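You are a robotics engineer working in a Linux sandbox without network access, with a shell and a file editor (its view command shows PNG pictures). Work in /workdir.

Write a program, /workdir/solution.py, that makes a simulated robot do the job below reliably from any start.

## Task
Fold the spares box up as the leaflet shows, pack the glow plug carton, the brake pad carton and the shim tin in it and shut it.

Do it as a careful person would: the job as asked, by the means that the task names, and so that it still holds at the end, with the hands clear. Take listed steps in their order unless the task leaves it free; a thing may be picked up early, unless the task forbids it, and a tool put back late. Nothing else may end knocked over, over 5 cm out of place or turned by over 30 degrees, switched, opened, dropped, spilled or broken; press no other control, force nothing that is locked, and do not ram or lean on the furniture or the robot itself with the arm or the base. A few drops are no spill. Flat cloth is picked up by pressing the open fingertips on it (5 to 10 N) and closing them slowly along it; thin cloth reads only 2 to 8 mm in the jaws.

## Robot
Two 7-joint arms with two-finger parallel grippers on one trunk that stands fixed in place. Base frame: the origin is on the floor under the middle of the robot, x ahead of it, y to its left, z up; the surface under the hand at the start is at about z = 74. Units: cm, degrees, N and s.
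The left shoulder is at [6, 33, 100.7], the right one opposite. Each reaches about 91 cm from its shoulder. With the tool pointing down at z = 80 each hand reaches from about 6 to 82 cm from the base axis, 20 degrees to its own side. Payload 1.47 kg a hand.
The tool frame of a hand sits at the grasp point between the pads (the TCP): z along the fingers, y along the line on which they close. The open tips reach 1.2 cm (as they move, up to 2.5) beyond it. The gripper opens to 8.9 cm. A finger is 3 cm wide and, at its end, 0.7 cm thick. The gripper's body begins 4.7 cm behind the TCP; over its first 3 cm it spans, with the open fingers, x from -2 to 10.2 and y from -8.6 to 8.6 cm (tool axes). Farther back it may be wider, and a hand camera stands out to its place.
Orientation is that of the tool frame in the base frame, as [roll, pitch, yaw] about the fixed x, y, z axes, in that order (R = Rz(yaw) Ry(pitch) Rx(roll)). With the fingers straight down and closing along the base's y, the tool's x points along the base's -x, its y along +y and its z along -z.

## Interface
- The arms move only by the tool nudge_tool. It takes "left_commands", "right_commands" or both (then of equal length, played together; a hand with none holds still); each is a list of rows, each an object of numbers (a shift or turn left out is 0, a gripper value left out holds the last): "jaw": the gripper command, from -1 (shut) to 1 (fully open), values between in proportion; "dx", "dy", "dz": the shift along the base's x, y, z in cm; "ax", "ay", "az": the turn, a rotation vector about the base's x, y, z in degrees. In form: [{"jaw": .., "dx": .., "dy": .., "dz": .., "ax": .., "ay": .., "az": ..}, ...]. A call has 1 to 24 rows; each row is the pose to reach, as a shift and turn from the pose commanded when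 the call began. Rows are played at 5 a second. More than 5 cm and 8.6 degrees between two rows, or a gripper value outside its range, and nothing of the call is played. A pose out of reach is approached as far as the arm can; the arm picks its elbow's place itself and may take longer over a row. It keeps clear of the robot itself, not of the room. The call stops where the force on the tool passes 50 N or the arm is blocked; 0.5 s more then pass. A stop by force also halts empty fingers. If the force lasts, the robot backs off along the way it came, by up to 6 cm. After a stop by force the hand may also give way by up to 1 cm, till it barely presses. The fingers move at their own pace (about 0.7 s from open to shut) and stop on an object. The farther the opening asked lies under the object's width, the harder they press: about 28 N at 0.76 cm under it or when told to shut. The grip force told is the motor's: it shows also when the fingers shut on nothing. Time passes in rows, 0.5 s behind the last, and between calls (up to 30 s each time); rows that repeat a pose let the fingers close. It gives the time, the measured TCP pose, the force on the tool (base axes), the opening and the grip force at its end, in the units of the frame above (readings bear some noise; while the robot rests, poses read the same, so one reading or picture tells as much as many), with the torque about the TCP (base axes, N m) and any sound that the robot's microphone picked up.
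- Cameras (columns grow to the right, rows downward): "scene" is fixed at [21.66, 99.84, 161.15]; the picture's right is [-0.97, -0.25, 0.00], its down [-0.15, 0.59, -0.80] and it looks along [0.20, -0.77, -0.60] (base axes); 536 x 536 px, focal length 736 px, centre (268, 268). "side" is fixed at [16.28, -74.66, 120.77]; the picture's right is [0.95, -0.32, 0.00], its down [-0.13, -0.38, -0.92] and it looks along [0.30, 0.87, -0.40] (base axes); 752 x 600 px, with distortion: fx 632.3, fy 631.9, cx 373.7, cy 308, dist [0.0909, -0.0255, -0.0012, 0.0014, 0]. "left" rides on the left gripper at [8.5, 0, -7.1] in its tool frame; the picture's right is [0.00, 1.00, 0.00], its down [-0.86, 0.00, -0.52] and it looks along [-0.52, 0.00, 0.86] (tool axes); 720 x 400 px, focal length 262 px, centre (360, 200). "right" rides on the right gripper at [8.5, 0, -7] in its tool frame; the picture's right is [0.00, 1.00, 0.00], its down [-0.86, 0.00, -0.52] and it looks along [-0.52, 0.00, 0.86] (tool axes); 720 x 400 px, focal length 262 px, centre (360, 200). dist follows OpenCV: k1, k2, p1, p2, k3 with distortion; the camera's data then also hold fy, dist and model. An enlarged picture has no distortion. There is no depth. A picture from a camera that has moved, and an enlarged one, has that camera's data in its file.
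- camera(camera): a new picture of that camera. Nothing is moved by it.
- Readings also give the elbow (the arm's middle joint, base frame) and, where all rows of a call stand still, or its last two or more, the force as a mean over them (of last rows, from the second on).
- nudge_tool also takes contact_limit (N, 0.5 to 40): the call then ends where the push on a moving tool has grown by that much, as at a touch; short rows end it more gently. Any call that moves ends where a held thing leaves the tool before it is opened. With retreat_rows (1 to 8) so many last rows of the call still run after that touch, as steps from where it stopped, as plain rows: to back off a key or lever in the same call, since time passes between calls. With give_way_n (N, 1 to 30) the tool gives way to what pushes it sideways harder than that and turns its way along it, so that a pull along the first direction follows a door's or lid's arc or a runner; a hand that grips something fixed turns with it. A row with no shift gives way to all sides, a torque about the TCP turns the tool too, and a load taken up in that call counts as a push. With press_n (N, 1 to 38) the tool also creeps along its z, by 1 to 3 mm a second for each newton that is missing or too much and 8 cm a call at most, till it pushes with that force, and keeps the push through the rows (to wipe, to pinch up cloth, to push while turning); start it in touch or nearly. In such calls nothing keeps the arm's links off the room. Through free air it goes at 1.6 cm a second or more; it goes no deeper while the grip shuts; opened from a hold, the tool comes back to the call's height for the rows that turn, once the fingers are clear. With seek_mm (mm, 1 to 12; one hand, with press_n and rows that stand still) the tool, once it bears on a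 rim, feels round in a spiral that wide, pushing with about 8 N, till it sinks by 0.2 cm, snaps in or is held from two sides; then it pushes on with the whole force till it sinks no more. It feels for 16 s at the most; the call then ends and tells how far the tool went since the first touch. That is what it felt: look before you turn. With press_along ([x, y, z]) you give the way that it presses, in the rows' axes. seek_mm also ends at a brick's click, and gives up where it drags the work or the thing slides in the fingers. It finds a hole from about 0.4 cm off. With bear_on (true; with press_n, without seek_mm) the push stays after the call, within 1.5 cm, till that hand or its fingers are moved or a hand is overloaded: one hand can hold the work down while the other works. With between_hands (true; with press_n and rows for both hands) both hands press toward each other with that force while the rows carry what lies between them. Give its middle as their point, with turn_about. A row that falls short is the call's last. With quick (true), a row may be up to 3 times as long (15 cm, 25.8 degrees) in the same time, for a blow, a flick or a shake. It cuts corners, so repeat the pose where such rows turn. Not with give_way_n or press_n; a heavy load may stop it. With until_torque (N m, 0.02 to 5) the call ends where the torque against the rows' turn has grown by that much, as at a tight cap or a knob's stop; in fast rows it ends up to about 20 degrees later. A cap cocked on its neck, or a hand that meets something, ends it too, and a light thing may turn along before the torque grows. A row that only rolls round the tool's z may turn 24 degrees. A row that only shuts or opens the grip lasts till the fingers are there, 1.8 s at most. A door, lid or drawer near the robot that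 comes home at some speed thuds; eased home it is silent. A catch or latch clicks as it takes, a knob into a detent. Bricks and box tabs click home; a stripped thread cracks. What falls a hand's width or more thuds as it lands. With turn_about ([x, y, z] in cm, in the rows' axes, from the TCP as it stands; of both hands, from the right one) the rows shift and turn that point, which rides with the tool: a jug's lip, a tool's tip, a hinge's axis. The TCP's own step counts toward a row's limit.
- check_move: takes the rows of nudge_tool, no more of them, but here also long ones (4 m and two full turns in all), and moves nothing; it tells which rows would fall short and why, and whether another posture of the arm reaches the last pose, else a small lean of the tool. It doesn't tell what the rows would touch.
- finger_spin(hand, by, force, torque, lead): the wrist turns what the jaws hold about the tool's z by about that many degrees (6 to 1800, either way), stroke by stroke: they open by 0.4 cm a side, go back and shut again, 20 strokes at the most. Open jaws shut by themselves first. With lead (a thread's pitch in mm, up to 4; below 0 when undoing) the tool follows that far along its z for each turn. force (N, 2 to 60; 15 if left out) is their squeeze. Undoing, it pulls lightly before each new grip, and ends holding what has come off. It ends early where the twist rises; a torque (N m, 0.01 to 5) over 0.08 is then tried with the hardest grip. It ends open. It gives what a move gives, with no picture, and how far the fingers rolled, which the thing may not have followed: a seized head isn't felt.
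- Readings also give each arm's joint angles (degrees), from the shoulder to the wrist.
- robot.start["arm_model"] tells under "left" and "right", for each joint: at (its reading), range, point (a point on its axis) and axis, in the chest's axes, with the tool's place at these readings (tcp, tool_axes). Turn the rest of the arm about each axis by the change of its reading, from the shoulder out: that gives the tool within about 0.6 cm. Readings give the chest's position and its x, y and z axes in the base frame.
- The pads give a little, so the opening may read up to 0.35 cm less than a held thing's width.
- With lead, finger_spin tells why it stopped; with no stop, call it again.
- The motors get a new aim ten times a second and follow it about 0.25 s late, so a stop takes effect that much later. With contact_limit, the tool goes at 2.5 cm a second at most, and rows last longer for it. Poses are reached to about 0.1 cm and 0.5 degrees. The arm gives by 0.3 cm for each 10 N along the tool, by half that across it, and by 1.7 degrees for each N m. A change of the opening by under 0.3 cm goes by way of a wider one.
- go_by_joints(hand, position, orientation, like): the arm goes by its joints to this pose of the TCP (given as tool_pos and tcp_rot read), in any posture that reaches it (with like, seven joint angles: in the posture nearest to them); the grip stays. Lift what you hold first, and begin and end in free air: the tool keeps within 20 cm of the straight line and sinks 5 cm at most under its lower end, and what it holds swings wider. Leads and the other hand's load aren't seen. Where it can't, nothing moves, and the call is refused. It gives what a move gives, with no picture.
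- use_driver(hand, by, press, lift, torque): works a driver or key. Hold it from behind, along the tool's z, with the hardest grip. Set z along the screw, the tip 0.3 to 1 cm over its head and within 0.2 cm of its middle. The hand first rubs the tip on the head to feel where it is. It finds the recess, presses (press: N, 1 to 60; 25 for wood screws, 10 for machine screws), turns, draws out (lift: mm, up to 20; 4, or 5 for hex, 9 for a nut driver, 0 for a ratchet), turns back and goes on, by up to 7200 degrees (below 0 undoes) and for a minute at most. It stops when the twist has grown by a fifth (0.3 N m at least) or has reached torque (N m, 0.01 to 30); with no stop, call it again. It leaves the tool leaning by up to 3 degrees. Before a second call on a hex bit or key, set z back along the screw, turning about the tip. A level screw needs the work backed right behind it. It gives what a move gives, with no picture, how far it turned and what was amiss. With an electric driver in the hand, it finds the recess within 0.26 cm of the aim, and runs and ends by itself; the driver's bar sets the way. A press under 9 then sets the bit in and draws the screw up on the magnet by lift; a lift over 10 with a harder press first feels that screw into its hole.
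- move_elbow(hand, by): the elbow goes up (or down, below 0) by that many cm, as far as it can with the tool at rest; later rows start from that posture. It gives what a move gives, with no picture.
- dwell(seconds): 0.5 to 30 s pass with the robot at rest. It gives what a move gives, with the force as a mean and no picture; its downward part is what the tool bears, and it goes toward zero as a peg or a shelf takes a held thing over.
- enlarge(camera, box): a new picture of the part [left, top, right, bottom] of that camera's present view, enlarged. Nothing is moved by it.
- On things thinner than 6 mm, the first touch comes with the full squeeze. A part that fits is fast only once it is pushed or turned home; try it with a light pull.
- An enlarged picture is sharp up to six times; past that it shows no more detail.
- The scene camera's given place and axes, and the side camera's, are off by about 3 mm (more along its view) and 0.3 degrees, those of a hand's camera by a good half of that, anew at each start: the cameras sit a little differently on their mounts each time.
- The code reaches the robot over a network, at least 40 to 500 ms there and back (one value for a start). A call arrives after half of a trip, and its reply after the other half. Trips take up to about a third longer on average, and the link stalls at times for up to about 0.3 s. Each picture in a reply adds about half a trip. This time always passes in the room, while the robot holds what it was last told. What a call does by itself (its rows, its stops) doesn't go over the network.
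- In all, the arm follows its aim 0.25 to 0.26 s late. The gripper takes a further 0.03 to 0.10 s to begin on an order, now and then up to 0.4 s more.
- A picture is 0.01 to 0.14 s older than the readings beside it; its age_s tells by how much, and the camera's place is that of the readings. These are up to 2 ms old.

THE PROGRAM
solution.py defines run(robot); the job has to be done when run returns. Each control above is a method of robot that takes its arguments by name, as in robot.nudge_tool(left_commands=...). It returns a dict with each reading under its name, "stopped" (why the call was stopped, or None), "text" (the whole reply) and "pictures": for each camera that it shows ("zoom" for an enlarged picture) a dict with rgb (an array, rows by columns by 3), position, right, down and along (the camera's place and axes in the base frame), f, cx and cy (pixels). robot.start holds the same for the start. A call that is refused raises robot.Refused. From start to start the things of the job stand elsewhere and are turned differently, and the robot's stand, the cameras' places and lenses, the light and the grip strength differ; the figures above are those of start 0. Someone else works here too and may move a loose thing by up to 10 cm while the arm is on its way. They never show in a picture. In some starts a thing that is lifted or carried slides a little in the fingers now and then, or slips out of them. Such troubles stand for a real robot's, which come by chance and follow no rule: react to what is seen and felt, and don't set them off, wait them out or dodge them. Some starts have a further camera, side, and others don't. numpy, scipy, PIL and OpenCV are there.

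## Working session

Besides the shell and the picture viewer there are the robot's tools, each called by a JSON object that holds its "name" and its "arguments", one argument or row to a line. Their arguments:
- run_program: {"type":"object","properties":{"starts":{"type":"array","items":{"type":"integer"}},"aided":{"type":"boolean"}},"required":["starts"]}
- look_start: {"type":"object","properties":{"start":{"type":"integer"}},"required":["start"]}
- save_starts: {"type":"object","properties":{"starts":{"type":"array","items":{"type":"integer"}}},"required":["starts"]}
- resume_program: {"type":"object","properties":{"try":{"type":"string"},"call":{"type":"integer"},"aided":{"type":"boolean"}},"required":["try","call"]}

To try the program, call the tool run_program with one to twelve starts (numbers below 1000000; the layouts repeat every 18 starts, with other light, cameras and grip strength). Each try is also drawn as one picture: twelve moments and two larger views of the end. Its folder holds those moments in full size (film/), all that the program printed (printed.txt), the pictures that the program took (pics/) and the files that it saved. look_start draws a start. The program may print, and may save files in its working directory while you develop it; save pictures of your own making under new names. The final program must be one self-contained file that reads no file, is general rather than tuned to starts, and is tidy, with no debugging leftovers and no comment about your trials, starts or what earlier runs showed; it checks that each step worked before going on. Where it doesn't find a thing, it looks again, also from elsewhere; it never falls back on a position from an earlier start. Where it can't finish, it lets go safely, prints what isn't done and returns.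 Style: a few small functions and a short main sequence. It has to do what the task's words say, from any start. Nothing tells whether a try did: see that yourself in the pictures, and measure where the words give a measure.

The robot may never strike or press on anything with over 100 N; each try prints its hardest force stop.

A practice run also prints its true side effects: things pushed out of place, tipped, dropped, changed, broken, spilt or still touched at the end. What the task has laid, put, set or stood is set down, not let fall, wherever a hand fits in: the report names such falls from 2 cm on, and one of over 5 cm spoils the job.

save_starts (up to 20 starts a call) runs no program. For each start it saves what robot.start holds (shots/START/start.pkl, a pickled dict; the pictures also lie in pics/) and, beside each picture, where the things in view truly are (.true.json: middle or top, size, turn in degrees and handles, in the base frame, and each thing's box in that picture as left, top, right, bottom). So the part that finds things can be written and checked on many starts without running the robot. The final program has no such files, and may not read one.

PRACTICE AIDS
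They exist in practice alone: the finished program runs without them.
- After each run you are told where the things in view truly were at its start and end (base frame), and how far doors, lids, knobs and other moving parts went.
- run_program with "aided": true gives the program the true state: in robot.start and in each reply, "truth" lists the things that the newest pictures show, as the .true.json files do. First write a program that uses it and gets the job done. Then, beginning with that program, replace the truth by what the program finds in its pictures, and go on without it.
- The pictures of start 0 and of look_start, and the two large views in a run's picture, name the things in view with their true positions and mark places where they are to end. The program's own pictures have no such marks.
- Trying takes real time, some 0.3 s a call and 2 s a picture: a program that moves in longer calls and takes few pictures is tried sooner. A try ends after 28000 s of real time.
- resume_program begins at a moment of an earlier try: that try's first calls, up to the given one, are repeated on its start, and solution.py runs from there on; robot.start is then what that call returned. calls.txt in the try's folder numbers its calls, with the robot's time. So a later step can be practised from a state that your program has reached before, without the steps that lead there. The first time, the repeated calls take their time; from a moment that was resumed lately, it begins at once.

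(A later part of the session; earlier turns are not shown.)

View /workdir/tmp/a.png

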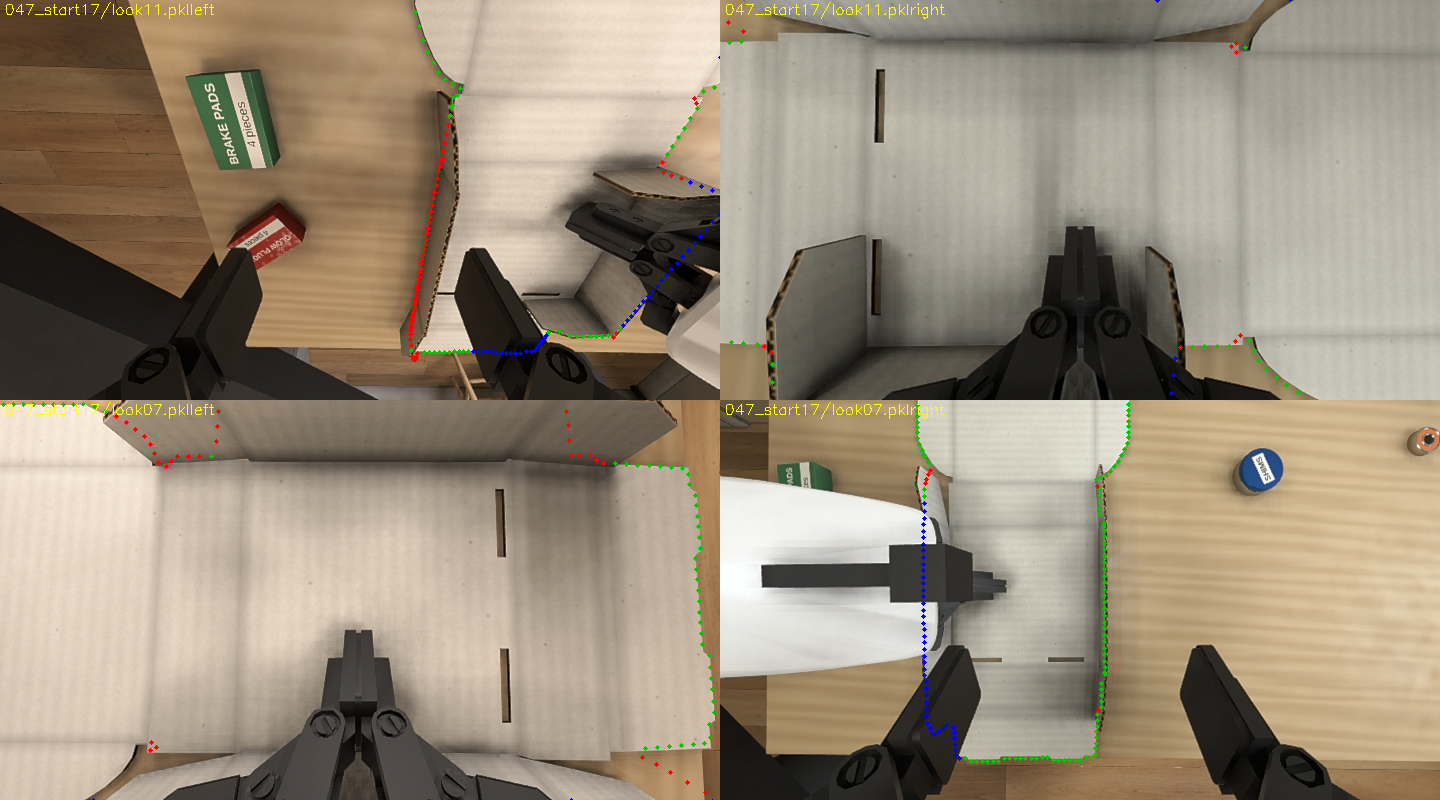

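```bash
cd /workdir; ls; wc -l src/*.py dev.py; cat src/1_model.py src/2_vision.py
```

```text
__pycache__
brief.sh
build.sh
dev.py
exp.py
lib_018.py
lib_dev.py
montage.py
ortho.py
pics
runs
shots
solution.py
src
start0
tmp
  122 src/1_model.py
  161 src/2_vision.py
  185 src/3_arms.py
  107 src/4_box.py
  254 src/5_tray.py
  204 src/6_lid.py
  216 src/7_pack.py
   42 src/8_main.py
  115 dev.py
 1406 total
"""Fold the spares box, pack the two cartons and the tin in it and shut it.

Lengths are in cm, angles in degrees, forces in N. The box frame has its origin
under the middle of the base, u toward the lid, v to the left and w up.
"""
import copy
import itertools
import re

import cv2
import numpy as np
from scipy.optimize import least_squares
from scipy.spatial.distance import cdist
from scipy.spatial.transform import Rotation

HANDS = ("left", "right")
SIDE = {"left": 1, "right": -1}
OTHER = {"left": "right", "right": "left"}
UP = np.array([0.0, 0.0, 1.0])
TABLE = 74.0


class Failed(Exception):
    """A step that could not be done."""


def sin(a):
    return np.sin(np.radians(a))


def cos(a):
    return np.cos(np.radians(a))


def unit(v):
    return v / np.maximum(np.linalg.norm(v, axis=-1, keepdims=True), 1e-9)


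def spin(vector):
    """The matrix of a rotation vector."""
    return cv2.Rodrigues(np.radians(np.array(vector, float)))[0]


def nearest(angle, to, period=360):
    return to + (angle - to + period / 2) % period - period / 2


# ---------------------------------------------------------------- the box

def mirrored(half):
    return half + [(u, -v) for u, v in reversed(half)]


def blank_panels():
    """For each panel: its parent, the way out across its crease, and its outline in the flat blank."""
    panels = {
        "base": (None, (1, 0), mirrored([(-7.15, 7.65), (7.15, 7.65)])),
        "front": ("base", (-1, 0), mirrored([(-7.15, 7.8), (-11.45, 7.8)])),
        "top": ("front", (-1, 0), mirrored([(-11.45, 7.4), (-12.15, 7.4)])),
        "inner": ("top", (-1, 0), mirrored([(-12.15, 7.4), (-16.27, 7.1), (-16.27, 5.9), (-16.57, 5.9),
                                            (-16.57, 2.5), (-16.27, 2.5)])),
        "back": ("base", (1, 0), mirrored([(7.15, 7.75), (11.45, 7.75)])),
        "lid": ("back", (1, 0), mirrored([(11.45, 7.2), (24.8, 7.2)])),
        "flap": ("lid", (1, 0), mirrored([(24.8, 6.8), (28.35, 5.6)])),
    }
    for h, s in SIDE.items():
        for name, parent, out, outline in (
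                ("side", "base", (0, s), [(-6.8, 7.65), (6.8, 7.65), (6.8, 12.0), (-6.8, 12.0)]),
                ("front ear", h + " side", (-1, 0),
                 [(-6.8, 7.95), (-6.8, 11.8), (-10.45, 11.8), (-12.4, 10.8), (-12.4, 7.95)]),
                ("back ear", h + " side", (1, 0), [(6.8, 7.95), (6.8, 11.8), (9.9, 11.8), (11.9, 10.8), (11.9, 7.95)]),
                ("wing", "lid", (0, s),
                 [(12.05, 7.2), (12.75, 8.7), (14.3, 9.9), (16.2, 10.75), (22.85, 10.75), (24.25, 7.2)])):
            panels[f"{h} {name}"] = (parent, out, [(u, s * v) for u, v in outline])
    return {name: (parent, np.array([*out, 0.0]), np.array([(u, v, 0.15) for u, v in outline]))
            for name, (parent, out, outline) in panels.items()}


def outline_samples():
    """Points along all panel edges: the panel's number, the point, and the way out of the panel there."""
    rows = []
    for k, (_, _, outline) in enumerate(PANELS.values()):
        ahead = np.roll(outline, -1, axis=0)
        winding = np.sign(np.cross(outline, ahead)[:, 2].sum())
        for a, b in zip(outline, ahead):
            n = int(np.linalg.norm(b - a) / 0.55)
            rows += [(k, a + (b - a) * (i + 0.5) / n, winding * np.cross(unit(b - a), UP)) for i in range(n)]
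    return [np.array(column) for column in zip(*rows)]


PANELS = blank_panels()
EDGE_PANEL, EDGE_POINT, EDGE_OUT = outline_samples()
PLACE = ("x", "y", "turn")


def panel_frames(state):
    """Rotation and shift that take each panel from the flat blank to the room."""
    frames = {}
    for name, (parent, out, outline) in PANELS.items():
        if parent is None:
            frames[name] = spin(UP * state["turn"]), np.array([state["x"], state["y"], state["z"]])
        else:
            (R, t), fold = frames[parent], spin(np.array([out[1], -out[0], 0]) * state[name])
            frames[name] = R @ fold, t + R @ (outline[0] - fold @ outline[0])
    return [np.array(column) for column in zip(*frames.values())]


def card_points(state):
    """Points in the room all over the box."""
    R, t = (part[EDGE_PANEL[::3]] for part in panel_frames(state))
    middle = np.array([outline.mean(0) for _, _, outline in PANELS.values()])[EDGE_PANEL[::3]]
    return np.concatenate([np.einsum("nij,nj->ni", R, middle + k * (EDGE_POINT[::3] - middle)) + t for k in (1, 0.65, 0.3)])


def edge_points(frames, eye, which):
    """These edge samples in the room, on the face of the card that the eye sees, and their ways out."""
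    R, t = (part[EDGE_PANEL[which]] for part in frames)
    point = np.einsum("nij,nj->ni", R, EDGE_POINT[which]) + t
    normal = R[:, :, 2]
    face = np.sign(((eye - point) * normal).sum(1, keepdims=True))
    return point + 0.15 * face * normal, np.einsum("nij,nj->ni", R, EDGE_OUT[which])


# ---------------------------------------------------------------- seeing

class View:
    """One picture with its camera.

    `fix` (shift, turn) corrects how the camera sits on its mount, `grey` is the hue that it gives the card,
    and `spheres` cover what of the robot may hide the table.
    """

    def __init__(self, picture, fix, grey, spheres=()):
        self.rgb = cv2.GaussianBlur(picture["rgb"].astype(np.float32), (0, 0), 0.7)
        self.eye = np.array(picture["position"], float)
        self.axes = np.array([picture[k] for k in ("right", "down", "along")], float)
        self.f, self.centre = picture["f"], np.array([picture["cx"], picture["cy"]]) - 0.5
        self.fix, self.grey = fix, grey
        self.hue = np.log((self.rgb[..., ::2] + 6) / (self.rgb[..., 1:2] + 6))
        self.tint = self.hue[..., 1] - self.hue[..., 0]
        dark = (self.rgb.max(2) < 0.33 * np.percentile(self.rgb.max(2), 85)).astype(np.uint8)
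        hidden = cv2.dilate(cv2.morphologyEx(dark, cv2.MORPH_OPEN, np.ones((9, 9))), np.ones((9, 9)))
        for *middle, radius in spheres:
            shell = np.array(middle) + radius * unit(np.array(list(itertools.product((-1.0, -0.4, 0.4, 1.0), repeat=3))))
            shell = shell[(shell - self.eye) @ self.axes[2] > 1]
            if len(shell) > 2:
                cv2.fillConvexPoly(hidden, cv2.convexHull(self.project(shell).astype(np.int32)), 1)
        self.clear = 1 - hidden.astype(np.float32)
        self.tell_card()

    def tell_card(self):
        """Set `white` (zero on wood, the card's brightness on card) and `card` (-1 wood, 1 card, 0 hidden)."""
        level = float(self.grey[1] - self.grey[0])
        self.white = self.rgb[..., 2] - float(np.exp(level - 0.4)) * self.rgb[..., 0]
        self.card = np.clip((self.tint - level + 0.22) / 0.1, -1, 1) * self.clear

    def learn_grey(self, state):
        inside = (self.shape(panel_frames(state)) > 0) & (self.clear > 0)
        if inside.sum() > 500:
            self.grey[:] = np.median(self.hue[inside & (self.tint >= np.percentile(self.tint[inside], 25))], axis=0)
        self.tell_card()

    def project(self, points):
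        p = (points - self.eye) @ (spin(self.fix[3:]) @ self.axes).T + self.fix[:3]
        return self.centre + self.f * p[..., :2] / np.maximum(p[..., 2:], 0.5)

    def on_level(self, pixels, z):
        """Where the rays through these pixels meet the level z."""
        axes = spin(self.fix[3:]) @ self.axes
        eye = self.eye - self.fix[:3] @ axes
        ray = np.c_[(pixels - self.centre) / self.f, np.ones(len(pixels))] @ axes
        return eye + ray * (z - eye[2]) / np.minimum(ray[:, 2:], -1e-3)

    def fill(self, polygons):
        mask = np.zeros(self.tint.shape, np.uint8)
        for polygon in polygons:
            cv2.fillPoly(mask, [np.round(self.project(polygon) * 16).astype(np.int32)], 1, shift=4)
        return mask

    def shape(self, frames):
        """The pixels that the box covers."""
        faces = [(outline + 0.15 * np.sign((self.eye - R @ outline[0] - t) @ R[:, 2]) * UP) @ R.T + t
                 for (_, _, outline), R, t in zip(PANELS.values(), *frames)]
        return cv2.morphologyEx(self.fill(faces), cv2.MORPH_CLOSE, np.ones((5, 5)))

    def rim(self, frames):
        """The edge samples on the box's outline in this picture: numbers, pixels and outward normals."""
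        point, out = edge_points(frames, self.eye, slice(None))
        pixel = self.project(point)
        along = unit(self.project(point + 0.1 * np.cross(out, frames[0][EDGE_PANEL][:, :, 2])) - pixel)
        normal = along[:, ::-1] * [1, -1]
        normal *= np.sign(((self.project(point + 0.1 * out) - pixel) * normal).sum(1, keepdims=True))
        gap = np.maximum(0.45 * self.f / np.linalg.norm(point - self.eye, axis=1, keepdims=True), 4)
        shape = self.shape(frames).astype(np.float32)
        cover = pick(shape, pixel[:, None] + normal[:, None] * np.stack([gap * 0 - 3, gap * 0 + 2, gap], 1))
        which = np.flatnonzero((cover[:, 0] > 0.9) & (cover[:, 1:].max(1) < 0.1))
        return which, pixel[which], normal[which]


def pick(image, pixels):
    """Image values at a two-dimensional array of pixel places; zero outside the image."""
    if pixels.size == 0:
        return np.zeros(pixels.shape[:2], np.float32)
    return cv2.remap(image, pixels.astype(np.float32), None, cv2.INTER_LINEAR)


def find_edges(view, frames, reach):
    """Match the box's outline to card edges up to `reach` cm off it. Also gives the samples that are in sight."""
    which, pixel, normal = view.rim(frames)
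    span = int(max(3, reach * view.f / np.linalg.norm(frames[1][0] - view.eye)))
    line = pixel[:, None] + normal[:, None] * np.arange(-span - 3, span + 4)[None, :, None]
    white, card, clear = (pick(image, line) for image in (view.white, view.card, view.clear))
    step = white[:, 2:-4] - white[:, 4:-2]
    good = (card[:, :-6] > 0) & (white[:, 6:] < 0.45 * white[:, :-6]) & (np.minimum(clear[:, :-6], clear[:, 6:]) > 0.9)
    best = np.argmax(step * good * (1 - 0.5 * np.abs(np.linspace(-1, 1, 2 * span + 1))), axis=1)
    rows = np.arange(len(which))
    near = np.clip(best[:, None] + np.arange(-2, 3), 0, 2 * span)
    weight = np.maximum(step[rows[:, None], near], 1e-3) ** 2
    edge = pixel + normal * ((near * weight).sum(1) / weight.sum(1) - span)[:, None]
    found = good[rows, best]
    return which[found], edge[found], normal[found], which[clear[:, span:span + 7].min(1) > 0.9]


def fit(views, state, free, reaches=(1.2, 0.6, 0.3), fixes=()):
    """Fit the values in `free` (name: how unsure it is), and the cameras' `fixes`, to the outlines in the views."""
    start = np.array([state[k] for k in free] + [0.0] * 6 * len(fixes))
    spread = np.array([*free.values()] + [0.2] * 6 * len(fixes))
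    x = np.concatenate([start[:len(free)], *fixes])

    def frames_at(x):
        for fix, value in zip(fixes, x[len(free):].reshape(-1, 6)):
            fix[:] = value
        return panel_frames({**state, **dict(zip(free, x))})

    def residuals(x):
        frames = frames_at(x)
        misses = np.concatenate([((v.project(edge_points(frames, v.eye, which)[0]) - edge) * normal).sum(1)
                                 for v, (which, edge, normal, _) in zip(views, matches)])
        return np.r_[np.sign(misses) * np.sqrt(np.log1p((misses / soft) ** 2)) * soft, (x - start) / spread]

    for reach in reaches:
        frames, soft = frames_at(x), 4 * reach
        matches = [find_edges(view, frames, reach) for view in views]
        x = least_squares(residuals, x, x_scale=spread, max_nfev=12).x
    frames_at(x)
    return {**state, **dict(zip(free, x))}


def agreement(views, state, panels=PANELS):
    """The share of these panels' outline that lies on card edges, of what is in sight."""
    frames, wanted = panel_frames(state), np.isin(list(PANELS), list(panels))[EDGE_PANEL]
    matches = [find_edges(view, frames, 0.25) for view in views]
    return sum(wanted[m[0]].sum() for m in matches) / max(sum(wanted[m[3]].sum() for m in matches), 12)


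def search_place(views, state, shift, turn):
    """The best match of the box's outline within `shift` cm and `turn` degrees, on a coarse grid."""
    frames, middle = panel_frames(state), np.array([state["x"], state["y"], 0])
    steps = np.arange(-shift, shift + 0.1, 1.25)
    shifts = np.array([(dx, dy, 0) for dx in steps for dy in steps], np.float32)
    turns = np.arange(-turn, turn + 0.1, 3.0)
    score = np.zeros((len(turns), len(shifts)))
    for view in views:
        centred = copy.copy(view)
        centred.centre = 2 * view.centre - view.project(frames[1][0])
        point, out = edge_points(frames, view.eye, centred.rim(frames)[0][::3])
        for k, angle in enumerate(turns):
            inner, outer = (view.project((point + way * out - middle) @ spin(UP * angle).T + middle + shifts[:, None])
                            for way in (-0.9, 0.9))
            contrast = np.clip(pick(view.tint, inner) - pick(view.tint, outer), -0.3, 0.3)
            score[k] += (contrast * pick(view.clear, inner) * pick(view.clear, outer)).sum(1)
    k, i = np.unravel_index(score.argmax(), score.shape)
    return {**state, "x": state["x"] + shifts[i, 0], "y": state["y"] + shifts[i, 1], "turn": state["turn"] + turns[k]}


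def search_folds(views, state, choices):
    """Of all combinations of these fold angles, the one that covers most card and least wood."""
    def score(trial):
        frames = panel_frames(trial)
        return sum((view.card * view.shape(frames)).sum() for view in views)

    return max(({**state, **dict(zip(choices, angles))} for angles in itertools.product(*choices.values())), key=score)
```

```bash
cd /workdir; cat src/3_arms.py src/4_box.py
```

```text
# ---------------------------------------------------------------- the arms
# A pose is [x, y, z of the TCP, yaw, lean about x, lean about y, jaw opening].

DOWN = np.diag([-1.0, 1.0, -1.0])
OPEN = 8.9


def tip_length(gap):
    """How far the fingertips reach beyond the TCP at this opening."""
    return np.interp(gap, [0, 2.2, 4.44, 6.7, 8.9], [2.44, 2.48, 2.36, 1.95, 1.24])


def orientation(pose):
    return spin([pose[4], pose[5], 0]) @ spin(UP * pose[3]) @ DOWN


def make_pose(tcp, R, yaw_near, gap):
    axis = np.cross(UP, -R[:, 2])
    lean = unit(axis) * np.degrees(np.arctan2(np.linalg.norm(axis), -R[2, 2]))
    turn = spin(-lean) @ R @ DOWN
    return np.array([*tcp, nearest(np.degrees(np.arctan2(turn[1, 0], turn[0, 0])), yaw_near), *lean[:2], gap])


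def shifted(pose, by=(0, 0, 0), gap=None):
    return np.array([*(pose[:3] + by), *pose[3:6], pose[6] if gap is None else gap])


def stretch(h, pose):
    """How far the wrist is from the shoulder; the arm ends at about 72."""
    return np.linalg.norm(pose[:3] - 24.7 * orientation(pose)[:, 2] - [6, 33 * SIDE[h], 100.7])


def in_reach(h, pose):
    """The pose, drawn toward the shoulder as far as the arm needs."""
    return shifted(pose, unit(np.array([6 - pose[0], 33 * SIDE[h] - pose[1], 0])) * 1.1 * max(stretch(h, pose) - 68, 0))


def balls(pose):
    """Balls (x, y, z, radius) that fill the hand in this pose."""
    half, tip = pose[6] / 2, tip_length(pose[6])
    paired = [(x, half + 0.6, tip - up, 0.7) for x in (-0.9, 0.9) for up in (0.7, 2.2, 3.7)]
    paired += [(0, 3.6 + 0.75 * half, -4, 1.7), (0, 2.7, -6.8, 2.6), (0, 2.2, -11, 3)]
    single = [(-4.2, 0, -10, 2.3), (8.6, 0, -8, 2.2), (5.5, 0, -11.5, 1), (0, 0, -18, 4.3), (0, 0, -25, 5)]
    hand = np.r_[paired, np.multiply(paired, (1, -1, 1, 1)), single]
    return np.c_[pose[:3] + hand[:, :3] @ orientation(pose).T, hand[:, 3]]


def room_between(a, b):
    """The least distance between two sets of balls."""
    return (cdist(a[:, :3], b[:, :3]) - a[:, 3:] - b[:, 3]).min()


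class Arms:
    """Plays poses on the two arms and keeps what they last were told and what they read."""

    def __init__(self, robot):
        self.robot, self.reading, self.clicks = robot, robot.start, 0
        self.pose, self.unsure = {}, set()
        for h in HANDS:
            wrist = robot.start["arm_model"][h]
            middle = make_pose(*self.measured(h), 0, 0)[3] - wrist["at"][6] * np.sign(wrist["axis"][6][2])
            yaw = nearest(middle, 150 * SIDE[h]) + wrist["at"][6] * np.sign(wrist["axis"][6][2])
            self.pose[h] = make_pose(*self.measured(h), yaw, min(self.width(h), OPEN))

    def call(self, name, **arguments):
        self.reading = getattr(self.robot, name)(**arguments)
        self.clicks += sum(line.count("click") for line in self.reading["text"].splitlines() if "heard" in line)

    def measured(self, h):
        turn = Rotation.from_euler("xyz", self.reading[h + "_tcp_rot"], degrees=True)
        return np.array(self.reading[h + "_tool_pos"], float), turn.as_matrix()

    def force(self, h):
        return np.array(self.reading.get(h + "_mean force", self.reading[h + "_wrist_force"]), float)

    def width(self, h):
        return max(self.reading[h + "_gripper_width"], 0)

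    def sync(self, h):
        self.pose[h] = make_pose(*self.measured(h), self.pose[h][3], self.pose[h][6])

    def spheres(self, h):
        """Balls that cover this hand and its forearm with room to spare."""
        tcp, R = self.measured(h)
        forearm = np.linspace(tcp - 25 * R[:, 2], self.reading[h + "_elbow"], 6)
        return np.r_[balls(make_pose(tcp, R, 0, self.width(h))) + (0, 0, 0, 1), np.c_[forearm, np.full(6, 7.5)]]

    def rows(self, ways, step):
        """Poses from the present ones through the ways, close enough together to be played."""
        rows = [np.array([self.pose[h] for h in ways])]
        for goal in np.array(list(ways.values())).swapaxes(0, 1):
            d = goal - rows[-1]
            need = np.maximum(np.linalg.norm(d[:, :3], axis=1) / step, (abs(d[:, 3]) + np.hypot(d[:, 4], d[:, 5])) / 8)
            rows += list(np.linspace(rows[-1], goal, max(1, int(np.ceil(need.max() - 1e-6))) + 1)[1:])
        return rows[1:]

    def commands(self, h, poses):
        start, rows = self.pose[h], []
        for before, pose in zip([start, *poses], poses):
            turn = Rotation.from_matrix(orientation(pose) @ orientation(start).T).as_rotvec(degrees=True)
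            rows.append(dict(zip(("dx", "dy", "dz", "ax", "ay", "az"), map(float, [*(pose[:3] - start[:3]), *turn]))))
            if abs(pose[6] - before[6]) > 1e-6:
                rows[-1]["jaw"] = float(np.clip(2 * pose[6] / OPEN - 1, -1, 1))
        return rows

    def play(self, ways, step=4.0, carrying=False, **options):
        """Take each hand through its poses. True if a touch or the loss of a carried thing ended that early."""
        rows = self.rows(ways, step)
        while rows:
            part = np.array(rows[:21])
            self.call("nudge_tool", **{h + "_commands": self.commands(h, part[:, k]) for k, h in enumerate(ways)}, **options)
            stopped = self.reading["stopped"] or ""
            row = re.search(r"row (\d+)", stopped)
            done = min(int(row.group(1)), len(part)) if row else len(part)
            short = "short by" in self.reading["text"]
            for h, pose in zip(ways, part[done - 1]):
                self.pose[h] = pose.copy()
                if stopped or short or "press_n" in options:
                    self.sync(h)
                    self.unsure.add(h)
            miss = max(np.linalg.norm(self.pose[h][:3] - pose[:3]) for h, pose in zip(ways, part[-1]))
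            if "left the tool" in stopped and not carrying:
                rows = self.rows(dict(zip(ways, np.array(rows[done - 1:]).swapaxes(0, 1))), max(step, 1))
            elif stopped and ("contact_limit" in options or "left the tool" in stopped):
                return True
            elif stopped or short and miss > 1.5:
                raise Failed(stopped or "a place is out of reach")
            else:
                rows = self.rows(dict(zip(ways, np.array(rows[21:]).swapaxes(0, 1))), step * 1.1) if rows[21:] else []
        for h in self.unsure & set(ways):
            if not options and np.linalg.norm(self.force(h)) < 2.5:
                self.sync(h)
                self.unsure.remove(h)
        return False

    def move(self, h, *poses, **options):
        return self.play({h: poses}, **options)

    def nudge(self, h, by, **options):
        return self.move(h, *[shifted(self.pose[h], by)] * 2, **options)

    def jaw(self, h, gap):
        self.move(h, shifted(self.pose[h], gap=gap))
        return self.width(h)

    def press(self, h, force, pose=None, rows=4, **options):
        self.move(h, *[self.pose[h] if pose is None else pose] * rows, press_n=force, press_along=[0, 0, -1], **options)

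    def lift_off(self, h, by=3.5):
        """Go straight up out of a touch. Only in free air does the reading show what the arm is told."""
        self.unsure.add(h)
        self.move(h, shifted(self.pose[h], UP * by))

    def travel(self, goals, over=10):
        """Take hands to their goals `over` cm above the table, each as far round by its own side as keeps them apart."""
        def route(aside):
            def via(h, pose, by):
                return shifted(pose, (0, SIDE[h] * by, max(0, TABLE + over - pose[2])))

            steps = sorted({0, aside})
            return {h: [*[via(h, self.pose[h], by) for by in steps], *[via(h, goal, by) for by in steps[::-1]], goal]
                    for h, goal in goals.items()}

        def room(aside):
            places = [{**self.pose, **dict(zip(goals, row))} for row in self.rows(route(aside), 2)]
            return min(1.5, *[room_between(*map(balls, poses.values())) for poses in places]) - 0.06 * aside

        self.play(route(max((0, 4, 8, 12, 16), key=room)))

    def let_go(self):
        """Set down what is carried, loosen both grips and draw the fingers back out of the work."""
        for h in HANDS:
            self.sync(h)
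            if self.pose[h][6] < 0.1 < 2.5 < self.width(h):
                self.nudge(h, UP * (TABLE + 2.3 - self.pose[h][2]), contact_limit=4, step=0.5)
            if self.width(h) > self.pose[h][6] + 0.15:
                self.jaw(h, min(self.width(h) + 1.2, OPEN))
        self.unsure.update(HANDS)
        self.play({h: [shifted(pose, -orientation(pose)[:, 2] * np.clip(TABLE + 20 - pose[2], 1, 8))]
                   for h, pose in self.pose.items()}, step=1.5)

    def wait(self, seconds):
        self.call("dwell", seconds=seconds)


# ---------------------------------------------------------------- where the box is

class Box:
    """The box's place and fold angles as last seen, and hand poses given in its frame."""

    def __init__(self, arms):
        self.arms, self.views, self.spares = arms, [], {}
        self.holder, self.locked = None, False
        self.state = {**dict.fromkeys(PANELS, 0.0), "x": 45.0, "y": 5.0, "z": TABLE, "turn": 0.0}
        self.fix = {camera: np.zeros(6) for camera in (*HANDS, "scene")}
        self.grey = {camera: np.zeros(2, np.float32) for camera in self.fix}

    def way(self, uvw):
        return spin(UP * self.state["turn"]) @ uvw

    def point(self, uvw):
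        return self.way(uvw) + [self.state[k] for k in "xyz"]

    def local(self, point):
        return (point - self.point((0, 0, 0))) @ spin(UP * self.state["turn"])

    def at(self, tip, yaw, lean=(0, 0), gap=0.0, off=(0, 0, 0)):
        """The pose with the point `off` from the fingertips' middle at `tip`, the hand leaning toward (u, v)."""
        tilt = self.way((-lean[1], lean[0], 0))
        tcp = self.point(tip) + spin(tilt) @ (UP * tip_length(gap) - self.way(off))
        return np.array([*tcp, yaw + self.state["turn"], *tilt[:2], gap])

    def aimed(self, tip, rise, camera, gap, yaw_near):
        """The pose with the fingertips' middle at `tip`, the hand along `rise`, its camera toward `camera`."""
        z = -unit(self.way(rise))
        y = unit(np.cross(z, self.way(camera)))
        return make_pose(self.point(tip) - z * tip_length(gap), np.c_[np.cross(y, z), y, z], yaw_near + self.state["turn"], gap)

    def lookout(self, h, u, v, w, yaw=90):
        """The pose in which the hand's camera looks straight down from (u, v to the hand's side, w)."""
        toward = np.array([-cos(yaw), -SIDE[h] * sin(yaw), 0])
        return in_reach(h, self.at((u, SIDE[h] * v, w) - 3 * toward - 11.5 * UP, SIDE[h] * yaw, -31 * toward[:2], OPEN))

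    def view(self, camera, picture=None):
        picture = picture or self.arms.robot.camera(camera=camera)["pictures"][camera]
        spheres = [ball for h in HANDS if h != camera for ball in self.arms.spheres(h)]
        return View(picture, self.fix[camera], self.grey[camera], spheres)

    def look(self, cameras=HANDS, *folds):
        """Take pictures and follow the box in them. Each of `folds` gives creases with the angles to try together.

        Gives how far the box has moved; if it is not near its last place, it is searched for.
        """
        self.views = views = [self.view(camera) for camera in cameras]
        free = {"x": 1.5, "y": 1.5, "turn": 4, **{name: 8 for choices in folds for name in choices}}
        for reach in (0, 12.5, 25):
            state = search_place(views, self.state, reach, 36) if reach else self.state
            for choices in folds:
                state = search_folds(views, state, choices)
            state = fit(views, state, free)
            if agreement(views, state) > 0.62:
                moved = np.hypot(state["x"] - self.state["x"], state["y"] - self.state["y"])
                moved += abs(state["turn"] - self.state["turn"]) / 5
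                self.state = state
                return moved
        raise Failed("the box is not where it was")

    def front_hand(self):
        """The hand whose shoulder is farther from the box's front, which leaves it more room there."""
        return "right" if self.point((-20, 0, 0))[1] > 0 else "left"

    def survey(self, *folds):
        """Look down on the box with both hands, again from its new place if it has moved."""
        height, cameras = 38 if self.state["back"] > 15 else 32, HANDS
        for _ in range(4):
            self.arms.travel({h: self.lookout(h, 4, 7.5, height) for h in HANDS}, over=height - 14)
            try:
                if self.look(cameras, *folds) < 4:
                    return
            except Failed:
                height, cameras = 46, (*HANDS, "scene")
        raise Failed("the box was not found again")


def find_blank(arms, box):
    """Find the flat blank, and learn from it how the hand cameras sit on their mounts."""
    views = [box.view(camera, arms.robot.start["pictures"].get(camera)) for camera in box.fix]
    for _ in range(3):
        rough = search_place(views, {**box.state, "x": 45.0, "y": 5.0, "turn": 0.0}, 30, 75)
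        for view in views:
            view.learn_grey(rough)
        box.state = fit(views, rough, {"x": 3, "y": 3, "turn": 5}, (2, 1.2, 0.6))
        if agreement(views, box.state) < 0.6:
            box.state.update(x=45.0, y=0.0, turn=0.0)
        views = []
        for poses in ({h: box.lookout(h, 4, 7.5, 32) for h in HANDS},
                      {h: in_reach(h, box.at((8, SIDE[h] * 13, 15), SIDE[h] * 180, (-8, SIDE[h] * 10), OPEN)) for h in HANDS}):
            arms.travel(poses, over=18)
            views += [box.view(h) for h in HANDS]
        for view in views[::-1]:
            view.learn_grey(box.state)
        state = fit(views, box.state, {"x": 2, "y": 2, "turn": 4, "z": 0.05}, (1.5, 0.8, 0.4, 0.3), [box.fix[h] for h in HANDS])
        if min(agreement([view], state) for view in views) > 0.8:
            box.state, box.views = state, views
            track_spares(box)
            return
        for h in HANDS:
            box.fix[h][:] = 0
        views = views[2:] + [box.view("scene")]
    raise Failed("the blank was not found")
```

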